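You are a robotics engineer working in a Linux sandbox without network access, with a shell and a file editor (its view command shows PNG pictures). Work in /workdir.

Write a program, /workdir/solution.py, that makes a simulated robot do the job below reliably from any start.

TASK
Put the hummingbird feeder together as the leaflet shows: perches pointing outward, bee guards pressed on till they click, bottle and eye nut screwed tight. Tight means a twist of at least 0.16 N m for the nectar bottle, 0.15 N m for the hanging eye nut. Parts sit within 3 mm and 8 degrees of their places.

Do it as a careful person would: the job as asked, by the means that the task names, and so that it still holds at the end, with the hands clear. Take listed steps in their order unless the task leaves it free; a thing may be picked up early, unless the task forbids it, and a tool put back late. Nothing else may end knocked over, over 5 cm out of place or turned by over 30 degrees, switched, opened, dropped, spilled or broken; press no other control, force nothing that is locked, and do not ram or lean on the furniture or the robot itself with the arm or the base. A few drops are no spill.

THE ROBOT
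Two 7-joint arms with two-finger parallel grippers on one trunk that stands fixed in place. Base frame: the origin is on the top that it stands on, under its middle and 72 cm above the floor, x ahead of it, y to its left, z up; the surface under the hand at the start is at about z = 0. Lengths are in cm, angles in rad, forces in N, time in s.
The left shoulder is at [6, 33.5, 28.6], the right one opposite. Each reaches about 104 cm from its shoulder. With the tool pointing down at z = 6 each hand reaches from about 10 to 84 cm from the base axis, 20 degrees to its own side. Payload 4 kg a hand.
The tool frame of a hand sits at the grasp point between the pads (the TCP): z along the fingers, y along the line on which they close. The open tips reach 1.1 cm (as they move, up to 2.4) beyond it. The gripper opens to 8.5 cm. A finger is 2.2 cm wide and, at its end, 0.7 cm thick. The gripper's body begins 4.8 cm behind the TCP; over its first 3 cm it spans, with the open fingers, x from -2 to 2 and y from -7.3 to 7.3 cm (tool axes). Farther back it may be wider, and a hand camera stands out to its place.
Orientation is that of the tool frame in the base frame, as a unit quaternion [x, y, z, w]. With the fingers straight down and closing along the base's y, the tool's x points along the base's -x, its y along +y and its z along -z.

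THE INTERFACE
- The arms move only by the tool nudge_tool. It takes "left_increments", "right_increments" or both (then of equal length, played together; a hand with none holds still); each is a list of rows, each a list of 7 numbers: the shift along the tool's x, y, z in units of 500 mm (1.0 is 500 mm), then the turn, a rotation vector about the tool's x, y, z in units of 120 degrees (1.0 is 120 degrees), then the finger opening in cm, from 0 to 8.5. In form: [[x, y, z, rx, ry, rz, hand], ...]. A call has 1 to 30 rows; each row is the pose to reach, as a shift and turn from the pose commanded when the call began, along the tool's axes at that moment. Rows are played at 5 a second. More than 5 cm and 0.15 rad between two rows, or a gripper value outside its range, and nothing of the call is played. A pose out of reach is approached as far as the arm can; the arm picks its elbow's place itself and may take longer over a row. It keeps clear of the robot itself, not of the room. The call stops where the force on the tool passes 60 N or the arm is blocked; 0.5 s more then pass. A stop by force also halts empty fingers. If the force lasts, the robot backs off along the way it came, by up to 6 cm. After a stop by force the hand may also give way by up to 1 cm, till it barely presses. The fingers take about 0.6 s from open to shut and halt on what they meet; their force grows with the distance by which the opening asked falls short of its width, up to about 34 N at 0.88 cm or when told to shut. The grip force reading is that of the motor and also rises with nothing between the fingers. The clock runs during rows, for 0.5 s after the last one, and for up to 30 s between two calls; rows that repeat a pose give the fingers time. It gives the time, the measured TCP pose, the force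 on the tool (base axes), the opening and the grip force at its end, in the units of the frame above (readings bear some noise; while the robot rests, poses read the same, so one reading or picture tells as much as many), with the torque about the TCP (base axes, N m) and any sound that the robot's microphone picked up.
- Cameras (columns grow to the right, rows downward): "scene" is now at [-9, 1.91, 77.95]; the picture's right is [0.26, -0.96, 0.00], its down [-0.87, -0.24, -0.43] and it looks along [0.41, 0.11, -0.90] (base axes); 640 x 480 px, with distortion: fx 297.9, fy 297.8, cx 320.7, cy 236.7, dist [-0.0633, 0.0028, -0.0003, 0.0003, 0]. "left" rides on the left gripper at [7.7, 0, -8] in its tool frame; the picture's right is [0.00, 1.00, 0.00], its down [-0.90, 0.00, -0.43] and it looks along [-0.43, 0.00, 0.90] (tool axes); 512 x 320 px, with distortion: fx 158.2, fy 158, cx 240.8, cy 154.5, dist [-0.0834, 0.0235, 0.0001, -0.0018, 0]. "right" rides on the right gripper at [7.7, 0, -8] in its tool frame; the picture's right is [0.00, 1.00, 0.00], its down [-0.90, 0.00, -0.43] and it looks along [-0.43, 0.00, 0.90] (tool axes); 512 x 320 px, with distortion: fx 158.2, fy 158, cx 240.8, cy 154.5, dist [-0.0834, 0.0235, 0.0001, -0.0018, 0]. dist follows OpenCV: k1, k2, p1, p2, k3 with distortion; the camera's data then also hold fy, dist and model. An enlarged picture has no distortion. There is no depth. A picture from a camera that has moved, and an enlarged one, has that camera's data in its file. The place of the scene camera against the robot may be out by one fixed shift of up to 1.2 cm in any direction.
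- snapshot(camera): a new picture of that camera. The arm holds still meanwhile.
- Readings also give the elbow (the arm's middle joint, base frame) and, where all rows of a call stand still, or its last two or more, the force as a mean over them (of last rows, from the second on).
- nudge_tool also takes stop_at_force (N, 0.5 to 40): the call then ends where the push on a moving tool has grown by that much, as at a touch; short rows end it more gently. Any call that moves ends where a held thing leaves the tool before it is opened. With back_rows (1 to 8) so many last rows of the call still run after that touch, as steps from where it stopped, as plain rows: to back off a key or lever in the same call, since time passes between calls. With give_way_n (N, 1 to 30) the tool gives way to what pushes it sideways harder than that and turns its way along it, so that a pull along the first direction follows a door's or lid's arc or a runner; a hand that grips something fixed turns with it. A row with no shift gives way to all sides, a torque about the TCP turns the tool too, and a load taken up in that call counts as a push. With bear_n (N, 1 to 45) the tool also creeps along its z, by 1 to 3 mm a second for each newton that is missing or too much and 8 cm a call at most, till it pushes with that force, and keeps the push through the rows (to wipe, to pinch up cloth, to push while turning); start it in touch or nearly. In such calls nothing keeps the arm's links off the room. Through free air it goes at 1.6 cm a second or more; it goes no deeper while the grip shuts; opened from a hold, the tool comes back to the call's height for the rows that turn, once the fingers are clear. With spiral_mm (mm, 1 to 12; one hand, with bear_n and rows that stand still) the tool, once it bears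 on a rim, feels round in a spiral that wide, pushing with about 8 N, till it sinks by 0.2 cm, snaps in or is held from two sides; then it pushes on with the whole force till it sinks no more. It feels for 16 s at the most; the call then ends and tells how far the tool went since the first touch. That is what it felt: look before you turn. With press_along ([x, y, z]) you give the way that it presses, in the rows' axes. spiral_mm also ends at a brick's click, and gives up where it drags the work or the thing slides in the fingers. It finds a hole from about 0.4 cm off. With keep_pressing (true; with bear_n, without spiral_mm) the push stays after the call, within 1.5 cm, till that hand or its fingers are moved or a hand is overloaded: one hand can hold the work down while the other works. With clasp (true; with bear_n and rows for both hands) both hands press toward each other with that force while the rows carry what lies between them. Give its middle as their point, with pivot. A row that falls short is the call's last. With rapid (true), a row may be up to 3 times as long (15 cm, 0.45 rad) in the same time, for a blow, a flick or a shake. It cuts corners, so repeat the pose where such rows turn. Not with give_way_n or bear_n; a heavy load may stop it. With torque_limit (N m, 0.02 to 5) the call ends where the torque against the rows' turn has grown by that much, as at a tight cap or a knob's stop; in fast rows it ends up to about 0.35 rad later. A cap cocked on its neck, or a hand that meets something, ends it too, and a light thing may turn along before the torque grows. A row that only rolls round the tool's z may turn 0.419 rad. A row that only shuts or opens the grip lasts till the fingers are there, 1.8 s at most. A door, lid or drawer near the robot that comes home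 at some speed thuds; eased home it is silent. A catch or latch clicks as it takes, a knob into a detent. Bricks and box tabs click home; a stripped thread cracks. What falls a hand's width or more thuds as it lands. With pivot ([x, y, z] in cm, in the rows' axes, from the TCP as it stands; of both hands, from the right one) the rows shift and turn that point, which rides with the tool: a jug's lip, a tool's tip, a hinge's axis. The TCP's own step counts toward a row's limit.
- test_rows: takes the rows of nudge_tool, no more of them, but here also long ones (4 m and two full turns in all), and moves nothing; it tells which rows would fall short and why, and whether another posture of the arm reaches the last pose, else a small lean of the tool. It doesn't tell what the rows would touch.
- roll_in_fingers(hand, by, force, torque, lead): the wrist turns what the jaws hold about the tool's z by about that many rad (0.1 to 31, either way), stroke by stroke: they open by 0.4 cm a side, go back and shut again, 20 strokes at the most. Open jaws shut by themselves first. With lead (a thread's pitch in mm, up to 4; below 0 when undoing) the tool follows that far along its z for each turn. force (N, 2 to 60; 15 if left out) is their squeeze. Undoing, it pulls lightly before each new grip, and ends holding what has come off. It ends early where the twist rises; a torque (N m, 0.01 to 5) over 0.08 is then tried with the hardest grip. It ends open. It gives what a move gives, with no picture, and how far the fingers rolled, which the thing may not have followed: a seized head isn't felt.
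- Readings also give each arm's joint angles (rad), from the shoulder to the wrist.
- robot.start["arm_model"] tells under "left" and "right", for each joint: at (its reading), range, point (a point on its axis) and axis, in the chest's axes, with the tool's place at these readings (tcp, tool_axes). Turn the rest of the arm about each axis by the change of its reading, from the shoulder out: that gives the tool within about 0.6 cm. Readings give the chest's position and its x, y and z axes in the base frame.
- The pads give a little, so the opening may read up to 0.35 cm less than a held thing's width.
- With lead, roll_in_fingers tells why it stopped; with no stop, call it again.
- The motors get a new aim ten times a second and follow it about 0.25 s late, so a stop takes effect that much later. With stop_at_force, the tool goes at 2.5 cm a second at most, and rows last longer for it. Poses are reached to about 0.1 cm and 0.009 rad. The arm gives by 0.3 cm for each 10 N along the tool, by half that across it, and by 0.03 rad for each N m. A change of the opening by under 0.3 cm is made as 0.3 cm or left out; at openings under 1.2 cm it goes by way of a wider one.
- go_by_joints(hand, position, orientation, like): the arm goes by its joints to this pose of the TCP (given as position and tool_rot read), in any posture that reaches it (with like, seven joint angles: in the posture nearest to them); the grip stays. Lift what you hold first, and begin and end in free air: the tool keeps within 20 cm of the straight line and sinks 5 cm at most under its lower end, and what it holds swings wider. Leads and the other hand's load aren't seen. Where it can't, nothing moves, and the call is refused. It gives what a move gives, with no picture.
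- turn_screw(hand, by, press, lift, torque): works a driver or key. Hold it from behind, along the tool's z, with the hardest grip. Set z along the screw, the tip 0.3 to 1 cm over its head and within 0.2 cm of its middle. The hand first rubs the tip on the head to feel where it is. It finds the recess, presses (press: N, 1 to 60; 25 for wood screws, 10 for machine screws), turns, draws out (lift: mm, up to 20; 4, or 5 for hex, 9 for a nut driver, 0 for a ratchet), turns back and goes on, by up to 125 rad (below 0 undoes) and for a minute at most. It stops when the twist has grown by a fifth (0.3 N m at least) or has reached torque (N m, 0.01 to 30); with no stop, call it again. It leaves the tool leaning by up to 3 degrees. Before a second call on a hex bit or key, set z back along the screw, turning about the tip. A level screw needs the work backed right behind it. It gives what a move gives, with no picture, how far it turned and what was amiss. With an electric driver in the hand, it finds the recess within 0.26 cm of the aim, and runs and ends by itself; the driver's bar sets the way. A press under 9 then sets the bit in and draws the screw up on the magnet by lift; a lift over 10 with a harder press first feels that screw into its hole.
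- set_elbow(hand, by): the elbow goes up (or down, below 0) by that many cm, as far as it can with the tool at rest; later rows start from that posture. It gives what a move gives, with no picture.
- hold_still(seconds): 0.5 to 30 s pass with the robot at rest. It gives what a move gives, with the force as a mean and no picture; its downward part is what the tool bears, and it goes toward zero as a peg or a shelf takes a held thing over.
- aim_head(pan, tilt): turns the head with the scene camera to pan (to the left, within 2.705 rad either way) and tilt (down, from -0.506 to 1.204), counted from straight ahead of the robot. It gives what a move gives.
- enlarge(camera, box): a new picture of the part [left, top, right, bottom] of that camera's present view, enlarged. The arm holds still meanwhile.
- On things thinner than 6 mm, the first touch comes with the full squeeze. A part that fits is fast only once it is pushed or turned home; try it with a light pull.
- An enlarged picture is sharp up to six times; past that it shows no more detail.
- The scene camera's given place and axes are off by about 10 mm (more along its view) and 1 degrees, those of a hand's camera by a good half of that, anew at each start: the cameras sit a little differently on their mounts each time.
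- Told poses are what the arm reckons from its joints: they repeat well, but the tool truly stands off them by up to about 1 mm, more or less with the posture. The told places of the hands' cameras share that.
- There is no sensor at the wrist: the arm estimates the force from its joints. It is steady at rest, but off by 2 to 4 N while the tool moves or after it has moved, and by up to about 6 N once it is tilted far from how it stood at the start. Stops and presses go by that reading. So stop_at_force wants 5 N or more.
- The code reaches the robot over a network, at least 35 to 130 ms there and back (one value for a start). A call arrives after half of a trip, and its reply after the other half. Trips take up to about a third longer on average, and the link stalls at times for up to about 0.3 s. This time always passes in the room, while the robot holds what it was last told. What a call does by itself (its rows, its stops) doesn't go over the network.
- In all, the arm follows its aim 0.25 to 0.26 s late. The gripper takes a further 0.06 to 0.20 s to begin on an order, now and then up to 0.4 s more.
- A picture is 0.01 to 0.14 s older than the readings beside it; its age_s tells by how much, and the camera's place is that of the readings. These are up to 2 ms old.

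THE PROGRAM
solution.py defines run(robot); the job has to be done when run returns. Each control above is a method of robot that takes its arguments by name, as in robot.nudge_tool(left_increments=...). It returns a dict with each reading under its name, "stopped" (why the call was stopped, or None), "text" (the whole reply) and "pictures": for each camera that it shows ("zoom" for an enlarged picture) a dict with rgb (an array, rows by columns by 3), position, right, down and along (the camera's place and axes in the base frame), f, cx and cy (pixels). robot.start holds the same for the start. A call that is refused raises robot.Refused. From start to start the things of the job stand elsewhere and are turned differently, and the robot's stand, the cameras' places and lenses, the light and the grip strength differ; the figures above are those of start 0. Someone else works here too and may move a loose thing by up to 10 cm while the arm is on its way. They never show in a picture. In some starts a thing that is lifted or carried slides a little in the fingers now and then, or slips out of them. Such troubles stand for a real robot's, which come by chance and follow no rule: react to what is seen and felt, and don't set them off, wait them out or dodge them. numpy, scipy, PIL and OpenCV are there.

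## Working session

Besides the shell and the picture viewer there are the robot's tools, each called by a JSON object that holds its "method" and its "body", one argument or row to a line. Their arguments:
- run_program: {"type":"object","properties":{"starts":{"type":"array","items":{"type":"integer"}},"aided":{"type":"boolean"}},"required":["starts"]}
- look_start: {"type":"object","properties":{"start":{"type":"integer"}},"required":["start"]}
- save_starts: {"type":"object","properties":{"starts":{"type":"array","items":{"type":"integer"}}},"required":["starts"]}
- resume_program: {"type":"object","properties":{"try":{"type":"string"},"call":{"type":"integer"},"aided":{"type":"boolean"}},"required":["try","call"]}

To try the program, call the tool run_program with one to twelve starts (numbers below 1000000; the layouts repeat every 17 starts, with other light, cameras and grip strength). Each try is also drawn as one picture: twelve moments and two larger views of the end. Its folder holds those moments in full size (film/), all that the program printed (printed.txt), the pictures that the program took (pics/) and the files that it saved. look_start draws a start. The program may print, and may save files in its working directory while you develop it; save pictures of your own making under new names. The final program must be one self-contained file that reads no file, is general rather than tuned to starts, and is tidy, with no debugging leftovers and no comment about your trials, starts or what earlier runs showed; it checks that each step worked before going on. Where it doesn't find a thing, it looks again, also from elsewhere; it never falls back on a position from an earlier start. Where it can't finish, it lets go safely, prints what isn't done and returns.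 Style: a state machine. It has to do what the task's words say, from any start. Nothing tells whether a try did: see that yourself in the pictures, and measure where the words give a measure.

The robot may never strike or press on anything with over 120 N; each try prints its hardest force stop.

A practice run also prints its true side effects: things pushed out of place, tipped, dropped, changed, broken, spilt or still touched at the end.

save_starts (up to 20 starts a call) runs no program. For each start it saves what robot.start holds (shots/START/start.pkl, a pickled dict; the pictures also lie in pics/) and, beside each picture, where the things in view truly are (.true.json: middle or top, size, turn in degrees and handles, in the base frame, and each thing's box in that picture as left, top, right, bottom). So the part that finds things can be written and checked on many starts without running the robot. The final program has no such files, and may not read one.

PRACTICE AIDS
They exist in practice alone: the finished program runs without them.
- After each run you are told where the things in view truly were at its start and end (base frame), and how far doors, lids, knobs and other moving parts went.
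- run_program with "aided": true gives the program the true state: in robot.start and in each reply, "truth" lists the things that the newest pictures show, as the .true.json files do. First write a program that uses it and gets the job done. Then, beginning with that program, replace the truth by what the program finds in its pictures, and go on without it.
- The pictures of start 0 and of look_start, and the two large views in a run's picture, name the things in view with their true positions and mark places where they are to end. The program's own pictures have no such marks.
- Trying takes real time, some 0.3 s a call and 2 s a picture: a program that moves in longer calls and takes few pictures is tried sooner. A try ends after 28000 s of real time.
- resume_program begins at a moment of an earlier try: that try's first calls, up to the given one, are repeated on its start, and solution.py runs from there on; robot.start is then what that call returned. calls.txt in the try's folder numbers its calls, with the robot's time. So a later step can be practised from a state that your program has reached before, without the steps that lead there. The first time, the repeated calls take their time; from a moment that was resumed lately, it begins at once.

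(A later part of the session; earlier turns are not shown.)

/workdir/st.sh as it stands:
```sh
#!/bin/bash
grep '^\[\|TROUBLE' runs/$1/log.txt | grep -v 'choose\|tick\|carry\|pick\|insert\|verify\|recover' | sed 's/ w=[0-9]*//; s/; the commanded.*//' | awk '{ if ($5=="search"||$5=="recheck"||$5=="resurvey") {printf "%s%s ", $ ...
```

{"method": "run_program", "body": {
  "starts": [68,70,73,78,79,80,81,82,83,84,86,88]
}}

```text
start 68: the program ran to its end; ended at 1867 s after 961 calls; force stops 0; side effects: none; picture: runs/017_start68/film.png
truly, at the start (base frame, cm): feeder basin middle [28.5, 16.4, 2.0], turned -90.0 degrees; basin cover middle [40.5, 36.0, 0.7], turned 55.0 degrees; feeder flower middle [22.9, -20.4, 0.5], turned 104.0 degrees; feeder perch middle [27.3, 65.2, 0.7], turned -171.0 degrees; feeder flower middle [28.4, -3.7, 0.5], turned 117.0 degrees; feeder perch middle [25.6, 31.6, 1.2], turned 154.0 degrees; feeder flower middle [27.9, 2.9, 0.5], turned -122.0 degrees; feeder perch middle [40.7, 50.5, 0.7], turned -23.0 degrees; feeder flower middle [18.6, -12.7, 0.5], turned -122.0 degrees; feeder perch middle [31.9, 40.6, 0.7], turned -117.0 degrees; feeder flower middle [48.1, -24.6, 0.5], turned 75.0 degrees; feeder perch middle [14.0, 32.9, 0.7], turned 151.0 degrees; ant moat middle [43.2, 9.5, 1.1], turned 62.0 degrees; bee guard middle [13.0, 20.1, 0.8], turned -147.0 degrees; bee guard middle [7.2, -12.5, 0.8], turned 1.0 degrees; bee guard middle [15.5, 12.9, 0.8], turned 177.0 degrees
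truly, at the end (base frame, cm): feeder basin middle [28.6, 17.5, 2.0], turned -118.0 degrees; basin cover middle [28.9, 18.0, 2.7], turned 26.0 degrees; feeder flower middle [26.6, 14.0, 2.9], turned 117.0 degrees; feeder perch middle [24.4, 9.5, 1.8], turned -118.0 degrees; feeder flower middle [24.4, 18.8, 2.9], turned -29.0 degrees; feeder perch middle [27.5, 27.7, 1.8], turned 98.0 degrees; feeder flower middle [33.0, 20.1, 2.9], turned -174.0 degrees; feeder perch middle [35.7, 11.1, 1.8], turned -46.0 degrees; feeder flower middle [32.0, 14.6, 2.9], turned -172.0 degrees; feeder perch middle [37.7, 22.3, 1.8], turned 26.0 degrees; feeder flower middle [28.1, 22.8, 2.9], turned 116.0 degrees; feeder perch middle [19.3, 19.7, 1.8], turned 170.0 degrees; ant moat middle [28.9, 18.0, 16.3], turned 46.0 degrees; bee guard middle [28.3, 22.7, 4.2], turned -171.0 degrees; bee guard middle [32.2, 14.7, 4.2], turned -55.0 degrees; bee guard middle [26.7, 13.9, 4.2], turned 152.0 degrees
Trouble: the grip on the bee guard is not as planned
The bottle is tight: it holds 0.36 N m.
Trouble: the grip on the eye nut is not as planned
Trouble: the grip on the eye nut is not as planned
The eye nut is tight: it holds 0.39 N m.

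start 70: the program ran to its end; ended at 1839 s after 947 calls; force stops 0; side effects: none; picture: runs/017_start70/film.png
truly, at the start (base frame, cm): feeder basin middle [36.6, 19.7, 2.0], turned -82.0 degrees; basin cover middle [36.2, 49.1, 0.7], turned 73.0 degrees; feeder flower middle [16.6, 25.8, 0.5], turned -23.0 degrees; feeder perch middle [39.9, 54.1, 0.8], turned -142.0 degrees; feeder flower middle [42.7, -10.3, 0.5], turned 84.0 degrees; feeder perch middle [13.1, 17.6, 0.7], turned -169.0 degrees; feeder flower middle [18.1, 0.4, 0.5], turned 148.0 degrees; feeder perch middle [32.1, 44.0, 1.1], turned -46.0 degrees; feeder flower middle [48.4, -16.8, 0.5], turned 31.0 degrees; feeder perch middle [30.5, 37.2, 0.7], turned 79.0 degrees; feeder flower middle [24.2, -22.9, 0.5], turned 149.0 degrees; ant moat middle [16.2, -20.1, 1.1], turned 7.0 degrees; bee guard middle [12.9, 4.8, 0.8], turned 82.0 degrees; bee guard middle [24.2, 0.4, 0.8], turned 9.0 degrees; bee guard middle [38.8, 7.7, 0.8], turned 37.0 degrees; bee guard middle [21.7, 14.7, 0.8], turned -57.0 degrees
truly, at the end (base frame, cm): feeder basin middle [35.3, 20.4, 2.0], turned -99.0 degrees; basin cover middle [35.4, 21.0, 2.7], turned 46.0 degrees; feeder flower middle [39.7, 18.8, 2.9], turned -76.0 degrees; feeder perch middle [34.0, 11.5, 1.8], turned -99.0 degrees; feeder flower middle [34.8, 16.5, 2.9], turned 69.0 degrees; feeder perch middle [25.8, 19.5, 1.8], turned -171.0 degrees; feeder flower middle [38.6, 24.5, 2.9], turned 138.0 degrees; feeder perch middle [44.1, 16.7, 1.8], turned -27.0 degrees; feeder flower middle [33.3, 25.3, 2.9], turned 66.0 degrees; feeder perch middle [42.2, 28.0, 1.8], turned 45.0 degrees; feeder flower middle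 [30.7, 20.4, 2.9], turned 135.0 degrees; feeder perch middle [30.9, 29.7, 1.8], turned 117.0 degrees; ant moat middle [35.4, 21.1, 16.3], turned 19.0 degrees; bee guard middle [30.8, 20.3, 4.2], turned 54.0 degrees; bee guard middle [34.7, 16.4, 4.2], turned -10.0 degrees; bee guard middle [39.6, 19.0, 4.2], turned 18.0 degrees
Trouble: the bottle slipped out of the fingers
The bottle is tight: it holds 0.52 N m.
The eye nut is tight: it holds 0.32 N m.

start 73: the program ran to its end; ended at 2530 s after 1253 calls; force stops 0; side effects: none; picture: runs/017_start73/film.png
truly, at the start (base frame, cm): feeder basin middle [29.8, -26.9, 2.0], turned -100.0 degrees; basin cover middle [41.6, 5.3, 0.7], turned -96.0 degrees; feeder flower middle [8.2, -43.3, 0.5], turned -130.0 degrees; feeder perch middle [10.3, -7.4, 0.7], turned 178.0 degrees; feeder flower middle [44.3, -19.1, 0.5], turned -35.0 degrees; feeder perch middle [32.9, -7.5, 0.7], turned 159.0 degrees; feeder flower middle [16.0, -20.7, 0.5], turned 6.0 degrees; feeder perch middle [29.8, -1.4, 0.7], turned -53.0 degrees; feeder flower middle [20.3, -66.3, 0.5], turned 39.0 degrees; feeder perch middle [12.0, -12.1, 0.7], turned 117.0 degrees; feeder flower middle [22.2, -54.0, 0.5], turned -44.0 degrees; feeder perch middle [11.5, 12.9, 0.7], turned -143.0 degrees; ant moat middle [37.4, -69.3, 1.1], turned -91.0 degrees; bee guard middle [27.7, -42.2, 0.8], turned -112.0 degrees; bee guard middle [36.5, -40.1, 0.8], turned -114.0 degrees; bee guard middle [22.3, -44.0, 0.8], turned -144.0 degrees
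truly, at the end (base frame, cm): feeder basin middle [29.7, -27.8, 2.0], turned -113.0 degrees; basin cover middle [29.9, -27.3, 2.7], turned -113.0 degrees; feeder flower middle [25.1, -26.9, 2.9], turned -167.0 degrees; feeder perch middle [20.2, -26.3, 1.8], turned 175.0 degrees; feeder flower middle [28.2, -31.6, 2.9], turned -23.0 degrees; feeder perch middle [27.8, -17.7, 1.8], turned 103.0 degrees; feeder flower middle [29.0, -22.7, 2.9], turned -26.0 degrees; feeder perch middle [38.3, -22.3, 1.8], turned 31.0 degrees; feeder flower middle [34.0, -24.7, 2.9], turned 48.0 degrees; feeder perch middle [26.0, -36.1, 1.8], turned -113.0 degrees; feeder flower middle [33.6, -30.4, 2.9], turned -21.0 degrees; feeder perch middle [37.2, -33.7, 1.8], turned -41.0 degrees; ant moat middle [29.9, -27.2, 16.3], turned -84.0 degrees; bee guard middle [28.9, -22.6, 4.2], turned -123.0 degrees; bee guard middle [33.4, -30.3, 4.2], turned -131.0 degrees; bee guard middle [28.0, -31.5, 4.2], turned -158.0 degrees
Trouble: the views of the basin do not agree
Trouble: the left arm finds no way to its goal
Trouble: the left arm was stopped on its way: stopped (left hand): the held thing left the tool; th
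Trouble: the left arm was stopped on its way: stopped (left hand): the held thing left the tool; th
Trouble: the bottle has moved in the fingers
The bottle is tight: it holds 0.53 N m.
Trouble: the grip on the eye nut is not as planned
Trouble: the grip on the eye nut is not as planned
Trouble: the right arm was stopped on its way: stopped (right hand): the held thing left the tool; 
Trouble: the eye nut slipped out of the fingers
The eye nut is tight: it holds 0.42 N m.

start 78: the program ran to its end; ended at 2287 s after 1142 calls; force stops 0; side effects: none; picture: runs/017_start78/film.png
truly, at the start (base frame, cm): feeder basin middle [29.4, -24.9, 2.0], turned 2.0 degrees; basin cover middle [39.7, 10.2, 0.7], turned 126.0 degrees; feeder flower middle [11.9, -15.7, 0.5], turned 163.0 degrees; feeder perch middle [31.3, -10.8, 0.7], turned 172.0 degrees; feeder flower middle [44.4, -36.5, 0.5], turned 3.0 degrees; feeder perch middle [22.9, 29.8, 0.7], turned 48.0 degrees; feeder flower middle [11.7, -42.1, 0.5], turned 91.0 degrees; feeder perch middle [27.6, 23.0, 0.7], turned -143.0 degrees; feeder flower middle [51.4, -37.5, 0.5], turned 37.0 degrees; feeder perch middle [14.3, -8.8, 0.7], turned -59.0 degrees; feeder flower middle [46.2, -56.8, 0.5], turned 93.0 degrees; feeder perch middle [41.3, -5.8, 0.7], turned -132.0 degrees; ant moat middle [9.3, -54.3, 1.1], turned -119.0 degrees; bee guard middle [36.8, -67.7, 0.8], turned 59.0 degrees; bee guard middle [13.1, -66.7, 0.8], turned 46.0 degrees; bee guard middle [30.1, -64.5, 0.8], turned -113.0 degrees
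truly, at the end (base frame, cm): feeder basin middle [31.3, -25.3, 2.0], turned -25.0 degrees; basin cover middle [30.8, -25.1, 2.7], turned 119.0 degrees; feeder flower middle [28.4, -20.8, 2.9], turned 140.0 degrees; feeder perch middle [26.0, -16.5, 1.8], turned 119.0 degrees; feeder flower middle [35.2, -27.0, 2.9], turned -4.0 degrees; feeder perch middle [21.2, -26.9, 1.8], turned -169.0 degrees; feeder flower middle [26.0, -26.0, 2.9], turned -151.0 degrees; feeder perch middle [37.4, -17.9, 1.8], turned 47.0 degrees; feeder flower middle [34.2, -21.6, 2.9], turned -3.0 degrees; feeder perch middle [29.5, -34.7, 1.8], turned -97.0 degrees; feeder flower middle [30.3, -29.8, 2.9], turned -80.0 degrees; feeder perch middle [39.6, -29.1, 1.8], turned -25.0 degrees; ant moat middle [30.7, -25.0, 16.3], turned -115.0 degrees; bee guard middle [28.5, -20.9, 4.2], turned 116.0 degrees; bee guard middle [34.0, -21.6, 4.2], turned 2.0 degrees; bee guard middle [26.1, -25.9, 4.2], turned 48.0 degrees
Trouble: the grip on the flower is not as planned
Trouble: the grip on the flower is not as planned
Trouble: the right arm was stopped on its way: None
Trouble: the left arm was stopped on its way: stopped (left hand): the held thing left the tool; th
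The bottle is tight: it holds 0.39 N m.
Trouble: the ant moat does not go onto its seat
The eye nut is tight: it holds 0.35 N m.

start 79: the program ran to its end; ended at 2058 s after 1018 calls; force stops 0; side effects: none; picture: runs/017_start79/film.png
truly, at the start (base frame, cm): feeder basin middle [40.7, -7.2, 2.0], turned -88.0 degrees; basin cover middle [51.7, 13.0, 0.7], turned -93.0 degrees; feeder flower middle [26.7, 18.2, 0.5], turned -77.0 degrees; feeder flower middle [24.9, -10.8, 0.5], turned 4.0 degrees; feeder perch middle [93.7, 4.0, 0.7], turned 178.0 degrees; feeder flower middle [6.9, 8.9, 0.5], turned -159.0 degrees; feeder perch middle [78.3, 20.0, 1.8], turned 100.0 degrees; feeder flower middle [43.5, 30.6, 0.5], turned 131.0 degrees; feeder perch middle [81.4, 4.3, 0.7], turned 145.0 degrees; feeder flower middle [10.5, 22.8, 0.5], turned 152.0 degrees; feeder perch middle [67.5, -2.0, 0.7], turned 98.0 degrees; ant moat middle [10.0, -6.6, 1.1], turned 144.0 degrees; bee guard middle [58.8, -4.2, 0.8], turned 69.0 degrees; bee guard middle [28.6, 2.8, 0.8], turned 122.0 degrees; bee guard middle [38.0, 10.1, 0.8], turned -118.0 degrees; bee guard middle [35.4, 4.9, 0.8], turned 137.0 degrees
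truly, at the end (base frame, cm): feeder basin middle [41.9, -7.7, 2.0], turned -102.0 degrees; basin cover middle [42.0, -7.1, 2.7], turned -102.0 degrees; feeder flower middle [40.1, -3.0, 2.9], turned -86.0 degrees; feeder perch middle [40.0, -16.6, 1.8], turned -102.0 degrees; feeder flower middle [46.2, -9.5, 2.9], turned -12.0 degrees; feeder perch middle [49.3, -0.6, 1.8], turned 42.0 degrees; feeder flower middle [45.3, -4.0, 2.9], turned -156.0 degrees; feeder perch middle [50.5, -12.0, 1.8], turned -30.0 degrees; feeder flower middle [40.9, -11.6, 2.9], turned 132.0 degrees; feeder perch middle [32.4, -8.1, 1.8], turned -174.0 degrees; feeder flower middle [37.5, -7.6, 2.9], turned -12.0 degrees; feeder perch middle [38.1, 1.8, 1.8], turned 114.0 degrees; ant moat middle [42.0, -7.1, 16.3], turned 145.0 degrees; bee guard middle [45.5, -4.0, 4.2], turned 41.0 degrees; bee guard middle [46.1, -9.5, 4.2], turned 105.0 degrees; bee guard middle [37.4, -7.6, 4.2], turned -129.0 degrees
Trouble: the fingers did not get to the cover
Trouble: the fingers did not get to the flower
Trouble: the left arm was stopped on its way: stopped in row 4 (left hand): the held thing left the
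The bottle is tight: it holds 0.42 N m.
Trouble: the left arm was stopped on its way: stopped (left hand): the held thing left the tool; th
The eye nut is tight: it holds 0.40 N m.

start 80: the program ran to its end; ended at 2011 s after 963 calls; force stops 0; side effects: none; picture: runs/017_start80/film.png
truly, at the start (base frame, cm): feeder basin middle [51.4, 6.5, 2.0], turned 180.0 degrees; basin cover middle [88.1, -2.7, 0.7], turned -90.0 degrees; feeder flower middle [35.1, 0.3, 0.5], turned 12.0 degrees; feeder perch middle [74.1, 7.1, 0.7], turned 104.0 degrees; feeder flower middle [23.0, -7.8, 0.5], turned -162.0 degrees; feeder perch middle [70.2, -5.3, 0.7], turned 23.0 degrees; feeder flower middle [34.0, -11.7, 0.5], turned -141.0 degrees; feeder perch middle [58.2, 22.3, 0.7], turned 32.0 degrees; feeder flower middle [36.4, 8.0, 0.5], turned -127.0 degrees; feeder perch middle [92.3, -4.3, 1.1], turned -113.0 degrees; feeder flower middle [15.8, 7.0, 0.5], turned 65.0 degrees; feeder perch middle [66.6, 2.4, 0.7], turned 142.0 degrees; ant moat middle [45.8, 24.9, 1.1], turned 114.0 degrees; bee guard middle [53.7, -10.7, 0.8], turned -117.0 degrees; bee guard middle [33.7, 15.8, 0.8], turned 19.0 degrees; bee guard middle [8.0, 3.0, 0.8], turned 167.0 degrees
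truly, at the end (base frame, cm): feeder basin middle [53.2, 5.9, 2.0], turned 173.0 degrees; basin cover middle [53.8, 5.9, 2.7], turned -115.0 degrees; feeder flower middle [57.4, 2.5, 2.9], turned -25.0 degrees; feeder perch middle [44.2, 7.0, 1.8], turned 173.0 degrees; feeder flower middle [51.8, 1.7, 2.9], turned 120.0 degrees; feeder perch middle [60.9, -0.8, 1.8], turned -43.0 degrees; feeder flower middle [57.7, 8.0, 2.9], turned -169.0 degrees; feeder perch middle [62.3, 10.6, 1.8], turned 29.0 degrees; feeder flower middle [52.7, 10.4, 2.9], turned -170.0 degrees; feeder perch middle [49.8, -3.0, 1.8], turned -115.0 degrees; feeder flower middle [49.1, 6.5, 2.9], turned 122.0 degrees; feeder perch middle [52.0, 15.4, 1.8], turned 101.0 degrees; ant moat middle [53.8, 5.8, 16.3], turned 101.0 degrees; bee guard middle [52.9, 10.4, 4.2], turned -126.0 degrees; bee guard middle [57.3, 2.6, 4.2], turned 3.0 degrees; bee guard middle [51.9, 1.6, 4.2], turned -160.0 degrees
The bottle is tight: it holds 0.26 N m.
The eye nut is tight: it holds 0.28 N m.

start 81: the program ran to its end; ended at 1741 s after 909 calls; force stops 0; side effects: none; picture: runs/017_start81/film.png
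truly, at the start (base frame, cm): feeder basin middle [49.3, -6.4, 2.0], turned -1.0 degrees; basin cover middle [28.8, 3.9, 0.7], turned 28.0 degrees; feeder flower middle [75.7, -29.2, 0.5], turned -23.0 degrees; feeder perch middle [40.3, -22.9, 0.7], turned -130.0 degrees; feeder flower middle [62.2, -30.8, 0.5], turned 3.0 degrees; feeder perch middle [5.5, -20.6, 0.7], turned -9.0 degrees; feeder flower middle [77.2, -14.9, 0.5], turned 89.0 degrees; feeder perch middle [30.5, -4.5, 0.8], turned 178.0 degrees; feeder flower middle [91.2, -23.7, 0.5], turned -153.0 degrees; feeder perch middle [28.6, -19.0, 0.7], turned 146.0 degrees; feeder flower middle [61.2, -21.3, 0.5], turned -176.0 degrees; feeder perch middle [21.3, 9.6, 0.7], turned 166.0 degrees; ant moat middle [67.8, 1.0, 1.1], turned 61.0 degrees; bee guard middle [42.0, 14.9, 0.8], turned 170.0 degrees; bee guard middle [38.2, -12.1, 0.8], turned -159.0 degrees; bee guard middle [48.2, 6.9, 0.8], turned 147.0 degrees
truly, at the end (base frame, cm): feeder basin middle [50.7, -7.1, 2.0], turned -41.0 degrees; basin cover middle [50.3, -6.7, 2.7], turned -41.0 degrees; feeder flower middle [54.0, -9.9, 2.9], turned -24.0 degrees; feeder perch middle [40.6, -5.9, 1.8], turned 175.0 degrees; feeder flower middle [49.3, -2.2, 2.9], turned -23.0 degrees; feeder perch middle [57.6, -13.1, 1.8], turned -41.0 degrees; feeder flower middle [54.4, -4.2, 2.9], turned 51.0 degrees; feeder perch middle [48.1, 2.8, 1.8], turned 103.0 degrees; feeder flower middle [45.7, -6.2, 2.9], turned 50.0 degrees; feeder perch middle [58.6, -1.7, 1.8], turned 31.0 degrees; feeder flower middle [48.4, -10.9, 2.9], turned 120.0 degrees; feeder perch middle [46.4, -15.6, 1.8], turned -113.0 degrees; ant moat middle [50.2, -6.7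, 16.3], turned 49.0 degrees; bee guard middle [53.8, -9.8, 4.2], turned 139.0 degrees; bee guard middle [54.3, -4.3, 4.2], turned 167.0 degrees; bee guard middle [48.4, -11.0, 4.2], turned 114.0 degrees
The bottle is tight: it holds 0.46 N m.
The eye nut is tight: it holds 0.48 N m.

start 82: the program ran to its end; ended at 971 s after 428 calls; force stops 0; side effects: none; picture: runs/017_start82/film.png
truly, at the start (base frame, cm): feeder basin middle [29.5, -12.8, 2.0], turned -91.0 degrees; basin cover middle [38.0, 12.6, 0.7], turned -95.0 degrees; feeder flower middle [30.9, -25.4, 0.5], turned -4.0 degrees; feeder perch middle [46.3, 4.6, 1.3], turned 31.0 degrees; feeder flower middle [12.9, -8.0, 0.5], turned 7.0 degrees; feeder perch middle [41.5, 15.7, 1.1], turned -11.0 degrees; feeder flower middle [10.7, -60.2, 0.5], turned -138.0 degrees; feeder perch middle [18.9, 36.3, 0.7], turned -164.0 degrees; feeder flower middle [27.0, -54.1, 0.5], turned -116.0 degrees; feeder perch middle [35.1, 32.6, 0.7], turned 0.0 degrees; feeder flower middle [22.3, -44.3, 0.5], turned 128.0 degrees; feeder perch middle [16.6, 7.9, 0.7], turned -8.0 degrees; ant moat middle [36.5, -33.2, 1.1], turned -36.0 degrees; bee guard middle [31.9, 0.2, 0.8], turned -72.0 degrees; bee guard middle [49.9, -32.1, 0.8], turned -22.0 degrees; bee guard middle [47.4, -49.3, 0.8], turned -149.0 degrees
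truly, at the end (base frame, cm): feeder basin middle [28.9, -12.5, 2.0], turned -94.0 degrees; basin cover middle [29.0, -11.9, 2.7], turned -94.0 degrees; feeder flower middle [32.1, -8.3, 2.9], turned -4.0 degrees; feeder perch middle [46.3, 4.6, 1.3], turned 31.0 degrees; feeder flower middle [24.6, -13.0, 2.9], turned -3.0 degrees; feeder perch middle [61.9, -38.9, 0.7], turned 0.0 degrees; feeder flower middle [10.7, -60.2, 0.5], turned -138.0 degrees; feeder perch middle [18.9, 36.3, 0.7], turned -164.0 degrees; feeder flower middle [33.1, -13.7, 2.9], turned -144.0 degrees; feeder perch middle [35.1, 32.6, 0.7], turned 0.0 degrees; feeder flower middle [28.5, -16.4, 2.9], turned 140.0 degrees; feeder perch middle [16.6, 7.9, 0.7], turned -8.0 degrees; ant moat middle [36.5, -33.2, 1.1], turned -36.0 degrees; bee guard middle [31.9, 0.2, 0.8], turned -72.0 degrees; bee guard middle [49.9, -32.1, 0.8], turned -22.0 degrees; bee guard middle [47.4, -49.3, 0.8], turned -149.0 degrees
Not done: flower, bee guard, bee guard, bee guard, bee guard, bee guard, perch, perch, perch, perch, perch, bottle, ant moat, eye nut

start 83: the program ran to its end; ended at 2237 s after 1203 calls; force stops 0; side effects: none; picture: runs/017_start83/film.png
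truly, at the start (base frame, cm): feeder basin middle [20.2, 8.1, 2.0], turned 92.0 degrees; basin cover middle [42.0, 40.2, 0.7], turned -83.0 degrees; feeder flower middle [35.6, -11.9, 0.5], turned 164.0 degrees; feeder perch middle [44.7, 18.7, 0.7], turned -116.0 degrees; feeder flower middle [49.2, -28.9, 0.5], turned -146.0 degrees; feeder perch middle [37.2, 44.4, 0.7], turned 157.0 degrees; feeder flower middle [6.5, -24.9, 0.5], turned -28.0 degrees; feeder perch middle [28.9, 32.5, 0.7], turned -172.0 degrees; feeder flower middle [41.4, -31.4, 0.5], turned 48.0 degrees; feeder perch middle [17.5, 46.5, 1.1], turned 55.0 degrees; feeder flower middle [39.7, -38.9, 0.5], turned -174.0 degrees; ant moat middle [38.3, 24.5, 1.1], turned -85.0 degrees; bee guard middle [44.4, 12.8, 0.8], turned -2.0 degrees; bee guard middle [42.2, 3.6, 0.8], turned -176.0 degrees; bee guard middle [32.0, -2.2, 0.8], turned -18.0 degrees; bee guard middle [13.9, -8.2, 0.8], turned -163.0 degrees
truly, at the end (base frame, cm): feeder basin middle [19.9, 9.7, 2.0], turned 73.0 degrees; basin cover middle [19.8, 9.0, 2.7], turned -71.0 degrees; feeder flower middle [24.3, 9.2, 2.9], turned 163.0 degrees; feeder perch middle [11.9, 3.2, 1.8], turned -143.0 degrees; feeder flower middle [21.0, 13.4, 2.9], turned -128.0 degrees; feeder perch middle [22.5, 18.4, 1.8], turned 73.0 degrees; feeder flower middle [16.1, 6.1, 2.9], turned -53.0 degrees; feeder perch middle [11.7, 14.6, 1.8], turned 145.0 degrees; feeder flower middle [16.0, 11.8, 2.9], turned 21.0 degrees; feeder perch middle [22.8, -0.2, 1.8], turned -71.0 degrees; feeder flower middle [21.1, 4.5, 2.9], turned -125.0 degrees; feeder perch middle [29.4, 9.2, 1.8], turned 1.0 degrees; ant moat middle [19.7, 9.1, 16.3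], turned -88.0 degrees; bee guard middle [21.2, 4.6, 4.2], turned -26.0 degrees; bee guard middle [15.9, 11.8, 4.2], turned 150.0 degrees; bee guard middle [24.4, 9.1, 4.2], turned -42.0 degrees
Trouble: the left arm was stopped on its way: stopped (left hand): the held thing left the tool; th
The bottle is tight: it holds 0.50 N m.
Trouble: the eye nut slipped out of the fingers
Trouble: the eye nut slipped out of the fingers
Trouble: the eye nut slipped out of the fingers
Trouble: the right arm was stopped on its way: stopped (right hand): the held thing left the tool; 
The eye nut is tight: it holds 0.33 N m.

start 84: the program ran to its end; ended at 2102 s after 1059 calls; force stops 0; side effects: none; picture: runs/017_start84/film.png
truly, at the start (base frame, cm): feeder basin middle [63.9, -2.5, 2.0], turned -79.0 degrees; basin cover middle [83.9, -1.7, 0.7], turned -5.0 degrees; feeder flower middle [35.1, -14.9, 0.5], turned -81.0 degrees; feeder perch middle [71.2, 21.9, 0.7], turned 179.0 degrees; feeder flower middle [31.8, -20.9, 0.5], turned -116.0 degrees; feeder perch middle [60.7, 17.2, 0.7], turned -95.0 degrees; feeder flower middle [35.9, -3.8, 0.5], turned -92.0 degrees; feeder perch middle [90.3, -2.3, 0.7], turned -2.0 degrees; feeder flower middle [18.0, 11.7, 0.5], turned -74.0 degrees; feeder perch middle [54.5, 23.0, 0.7], turned 89.0 degrees; feeder flower middle [34.2, 22.5, 0.5], turned -31.0 degrees; feeder perch middle [86.7, 5.4, 1.3], turned 169.0 degrees; ant moat middle [38.9, 9.3, 1.1], turned 12.0 degrees; bee guard middle [5.8, 11.3, 0.8], turned -26.0 degrees; bee guard middle [17.6, 29.8, 0.8], turned -109.0 degrees; bee guard middle [42.5, 3.3, 0.8], turned 15.0 degrees
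truly, at the end (base frame, cm): feeder basin middle [57.6, -6.1, 2.0], turned -93.0 degrees; basin cover middle [57.6, -5.5, 2.7], turned 51.0 degrees; feeder flower middle [57.5, -10.4, 2.9], turned -76.0 degrees; feeder perch middle [66.7, -8.9, 1.8], turned -21.0 degrees; feeder flower middle [53.0, -6.9, 2.9], turned -150.0 degrees; feeder perch middle [57.1, -15.2, 1.8], turned -93.0 degrees; feeder flower middle [55.1, -1.8, 2.9], turned -77.0 degrees; feeder perch middle [52.3, 2.6, 1.8], turned 123.0 degrees; feeder flower middle [60.7, -1.9, 2.9], turned -3.0 degrees; feeder perch middle [63.7, 2.1, 1.8], turned 51.0 degrees; feeder flower middle [62.1, -7.4, 2.9], turned -74.0 degrees; feeder perch middle [48.2, -8.1, 1.8], turned -165.0 degrees; ant moat middle [57.6, -5.5, 16.3], turned -4.0 degrees; bee guard middle [60.5, -1.8, 4.2], turned -38.0 degrees; bee guard middle [55.0, -1.6, 4.2], turned -98.0 degrees; bee guard middle [57.4, -10.2, 4.2], turned -3.0 degrees
Trouble: the flower slipped out of the fingers
Trouble: the fingers did not get to the bee guard
The bottle is tight: it holds 0.57 N m.
Trouble: the right arm was stopped on its way: stopped (right hand): the held thing left the tool; 
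Trouble: the left arm was stopped on its way: stopped (left hand): the held thing left the tool; th
The eye nut is tight: it holds 0.36 N m.

start 86: the program ran to its end; ended at 2078 s after 1011 calls; force stops 0; side effects: none; picture: runs/017_start86/film.png
truly, at the start (base frame, cm): feeder basin middle [29.0, 16.6, 2.0], turned -89.0 degrees; basin cover middle [38.5, 36.4, 0.7], turned 161.0 degrees; feeder flower middle [20.8, -36.3, 0.5], turned -106.0 degrees; feeder perch middle [32.9, 50.7, 0.7], turned 99.0 degrees; feeder flower middle [10.9, -13.3, 0.5], turned -49.0 degrees; feeder perch middle [14.2, 32.2, 0.7], turned 147.0 degrees; feeder flower middle [58.3, 0.6, 0.5], turned 148.0 degrees; feeder perch middle [47.9, 27.0, 0.7], turned 21.0 degrees; feeder flower middle [43.4, -26.2, 0.5], turned -180.0 degrees; feeder perch middle [36.9, 28.7, 0.9], turned -69.0 degrees; feeder flower middle [17.1, -21.7, 0.5], turned -30.0 degrees; feeder perch middle [29.3, 37.4, 0.7], turned 77.0 degrees; ant moat middle [45.1, 5.5, 1.1], turned 88.0 degrees; bee guard middle [8.3, 3.7, 0.8], turned 172.0 degrees; bee guard middle [34.4, -4.0, 0.8], turned 62.0 degrees; bee guard middle [28.7, -20.3, 0.8], turned -73.0 degrees
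truly, at the end (base frame, cm): feeder basin middle [29.3, 17.1, 2.0], turned -104.0 degrees; basin cover middle [29.4, 17.8, 2.7], turned 113.0 degrees; feeder flower middle [32.9, 20.7, 2.9], turned -162.0 degrees; feeder perch middle [25.7, 26.7, 1.8], turned 112.0 degrees; feeder flower middle [33.5, 15.1, 2.9], turned -86.0 degrees; feeder perch middle [19.8, 16.9, 1.8], turned -176.0 degrees; feeder flower middle [27.5, 22.0, 2.9], turned -156.0 degrees; feeder perch middle [37.8, 12.7, 1.8], turned -31.0 degrees; feeder flower middle [24.9, 17.5, 2.9], turned 65.0 degrees; feeder perch middle [27.2, 8.3, 1.8], turned -104.0 degrees; feeder flower middle [28.6, 13.1, 2.9], turned -16.0 degrees; feeder perch middle [36.8, 24.1, 1.8], turned 41.0 degrees; ant moat middle [29.5, 17.7, 16.3], turned 90.0 degrees; bee guard middle [27.7, 22.1, 4.2], turned 157.0 degrees; bee guard middle [33.0, 20.8, 4.2], turned 41.0 degrees; bee guard middle [24.8, 17.4, 4.2], turned -86.0 degrees
Trouble: the right arm was stopped on its way: stopped (right hand): the held thing left the tool; 
The bottle is tight: it holds 0.53 N m.
The eye nut is tight: it holds 0.32 N m.

start 88: the program ran to its end; ended at 2369 s after 1153 calls; force stops 0; side effects: none; picture: runs/017_start88/film.png
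truly, at the start (base frame, cm): feeder basin middle [53.3, 3.3, 2.0], turned 175.0 degrees; basin cover middle [78.6, 1.6, 0.7], turned 88.0 degrees; feeder flower middle [35.7, 9.7, 0.5], turned -117.0 degrees; feeder perch middle [80.7, 26.3, 0.7], turned 111.0 degrees; feeder flower middle [15.8, 10.6, 0.5], turned 60.0 degrees; feeder perch middle [77.2, 17.0, 1.3], turned -34.0 degrees; feeder flower middle [1.7, 25.8, 0.5], turned -179.0 degrees; feeder perch middle [102.4, 20.8, 0.7], turned 38.0 degrees; feeder flower middle [33.0, 22.3, 0.5], turned 29.0 degrees; feeder perch middle [74.0, 6.3, 0.8], turned -40.0 degrees; feeder flower middle [39.0, 1.8, 0.5], turned 95.0 degrees; feeder perch middle [89.0, 25.2, 1.8], turned 23.0 degrees; ant moat middle [14.3, 23.0, 1.1], turned 8.0 degrees; bee guard middle [67.0, 1.9, 0.8], turned -145.0 degrees; bee guard middle [35.6, -5.6, 0.8], turned -140.0 degrees; bee guard middle [51.6, -16.4, 0.8], turned -119.0 degrees
truly, at the end (base frame, cm): feeder basin middle [53.2, 2.9, 2.0], turned 143.0 degrees; basin cover middle [53.7, 2.4, 2.7], turned 72.0 degrees; feeder flower middle [58.3, 2.4, 2.9], turned 156.0 degrees; feeder perch middle [56.9, 11.7, 1.8], turned 71.0 degrees; feeder flower middle [55.3, -1.9, 2.9], turned 24.0 degrees; feeder perch middle [45.8, -3.1, 1.8], turned -145.0 degrees; feeder flower middle [55.5, 7.0, 2.9], turned 23.0 degrees; feeder perch middle [63.5, 2.3, 1.8], turned -1.0 degrees; feeder flower middle [50.2, 5.4, 2.9], turned 19.0 degrees; feeder perch middle [56.5, -6.8, 1.8], turned -74.0 degrees; feeder flower middle [49.9, -0.1, 2.9], turned 94.0 degrees; feeder perch middle [46.0, 8.3, 1.8], turned 143.0 degrees; ant moat middle [53.7, 2.5, 16.3], turned -11.0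 degrees; bee guard middle [58.4, 2.4, 4.2], turned 179.0 degrees; bee guard middle [50.0, 5.3, 4.2], turned -173.0 degrees; bee guard middle [49.9, -0.2, 4.2], turned 124.0 degrees
Trouble: the flower has moved in the fingers
Trouble: the grip on the bee guard is not as planned
Trouble: the right arm was stopped on its way: stopped (right hand): the held thing left the tool; 
Trouble: the perch slipped out of the fingers
The bottle is tight: it holds 0.48 N m.
Trouble: the right arm was stopped on its way: stopped (right hand): the held thing left the tool; 
The eye nut is tight: it holds 0.60 N m.
```

```bash
cd /workdir && cp -r src tmp/src_017 && ./st.sh 017_start82 | tail -40; for s in 68 70 73 78 79 80 81 82 83 84 86 88; do echo $s $(tail -1 runs/017_start$s/log.txt) $(grep refine_eye runs/017_start$s/log.txt | wc -l); done
```

```text
[0] #0 t=0 cpu=2 survey 
[1] #12 t=7 cpu=13 calibrate 
[2] #54 t=131 cpu=42 take_stock 
[4] #54 t=131 cpu=51 look cover [37.96 12.56 -0.08] tilt 0 s 0.82
[5] #57 t=148 cpu=54 make_plan cover [37.97 12.61 -0.07] tilt 0 s 0.88
[6] #57 t=148 cpu=54 look perch [40.03 16.17  1.48] tilt 24 s 0.74
[7] #64 t=166 cpu=62 make_plan perch [40.03 15.99  1.67] tilt 23 s 0.81
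[10] #76 t=195 cpu=67 set_down 
[12] #80 t=203 cpu=67 look cover [37.98 12.62 -0.1 ] tilt 0 s 0.88
[13] #85 t=214 cpu=70 make_plan cover [37.88 12.57 -0.12] tilt 0 s 0.87
[20] #108 t=254 cpu=79 look flower [ 30.68 -25.44   0.  ] tilt 0 s 0.80
[21] #112 t=261 cpu=80 make_plan flower [ 30.67 -25.39  -0.  ] tilt 0 s 0.84
[28] #134 t=294 cpu=87 look flower [12.81 -8.08  0.  ] tilt 0 s 0.84
[29] #138 t=299 cpu=88 make_plan flower [12.7  -8.01 -0.  ] tilt 0 s 0.81
[36]searc [38]searc 
[40] #171 t=360 cpu=94 look flower [ 26.81 -54.21   0.  ] tilt 0 s 0.84
[41] #175 t=364 cpu=96 make_plan flower [ 26.89 -54.     0.01] tilt 0 s 0.79
[48] #200 t=419 cpu=101 look flower [ 22.2  -44.43  -0.  ] tilt 0 s 0.83
[49] #205 t=429 cpu=104 make_plan flower [ 22.39 -44.49  -0.03] tilt 0 s 0.81
[56]searc [58]searc [60]searc [62]resur [64]searc [66]searc 
[68] #257 t=513 cpu=124 look flower [19.58 36.5   1.48] tilt 60 s 0.54
[70] #262 t=532 cpu=127 look flower [35.68 31.95  1.48] tilt 60 s 0.59
[72]searc [74]searc [76]searc [78]searc [80]searc [82]searc [84]searc [86]searc [88]searc [90]resur [92]searc [94]searc [96]searc [98]searc [100]searc [102]searc [104]searc [106]searc [108]searc [110]
[120] #374 t=800 cpu=178 look flower [35.38 32.64 -0.  ] tilt 0 s 0.60
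[122]searc [124]searc 
[126] #386 t=844 cpu=184 look flower [77.07  0.79  1.48] tilt 58 s 0.55
[128] #390 t=854 cpu=189 look flower [77.89 -1.26  1.57] tilt 76 s 0.47
[130] #394 t=865 cpu=190 look flower [77.4   4.04  2.09] tilt 120 s 0.56
[132]searc [134]searc [136]searc [138]searc [140]searc [142]searc 
[144] #423 t=948 cpu=209 look flower [77.84  9.28  1.53] tilt 69 s 0.54
[146] #427 t=963 cpu=212 give_up 
[147] #428 t=970 cpu=212 end 
68 [221] #961 t=1867 cpu=350 w=4489 end 2
70 [206] #947 t=1839 cpu=344 w=4846 end 2
73 [309] #1246 t=2530 cpu=543 w=5604 end 2
78 [252] #1141 t=2286 cpu=411 w=5366 end 2
79 [235] #1016 t=2058 cpu=378 w=4623 end 2
80 [224] #960 t=2011 cpu=382 w=4773 end 2
81 [204] #909 t=1741 cpu=352 w=4494 end 2
82 [147] #428 t=970 cpu=212 w=1726 end 2
83 [282] #1203 t=2237 cpu=432 w=5152 end 2
84 [239] #1055 t=2102 cpu=409 w=4903 end 2
86 [240] #1010 t=2078 cpu=429 w=4813 end 2
88 [261] #1149 t=2369 cpu=410 w=5381 end 2
```

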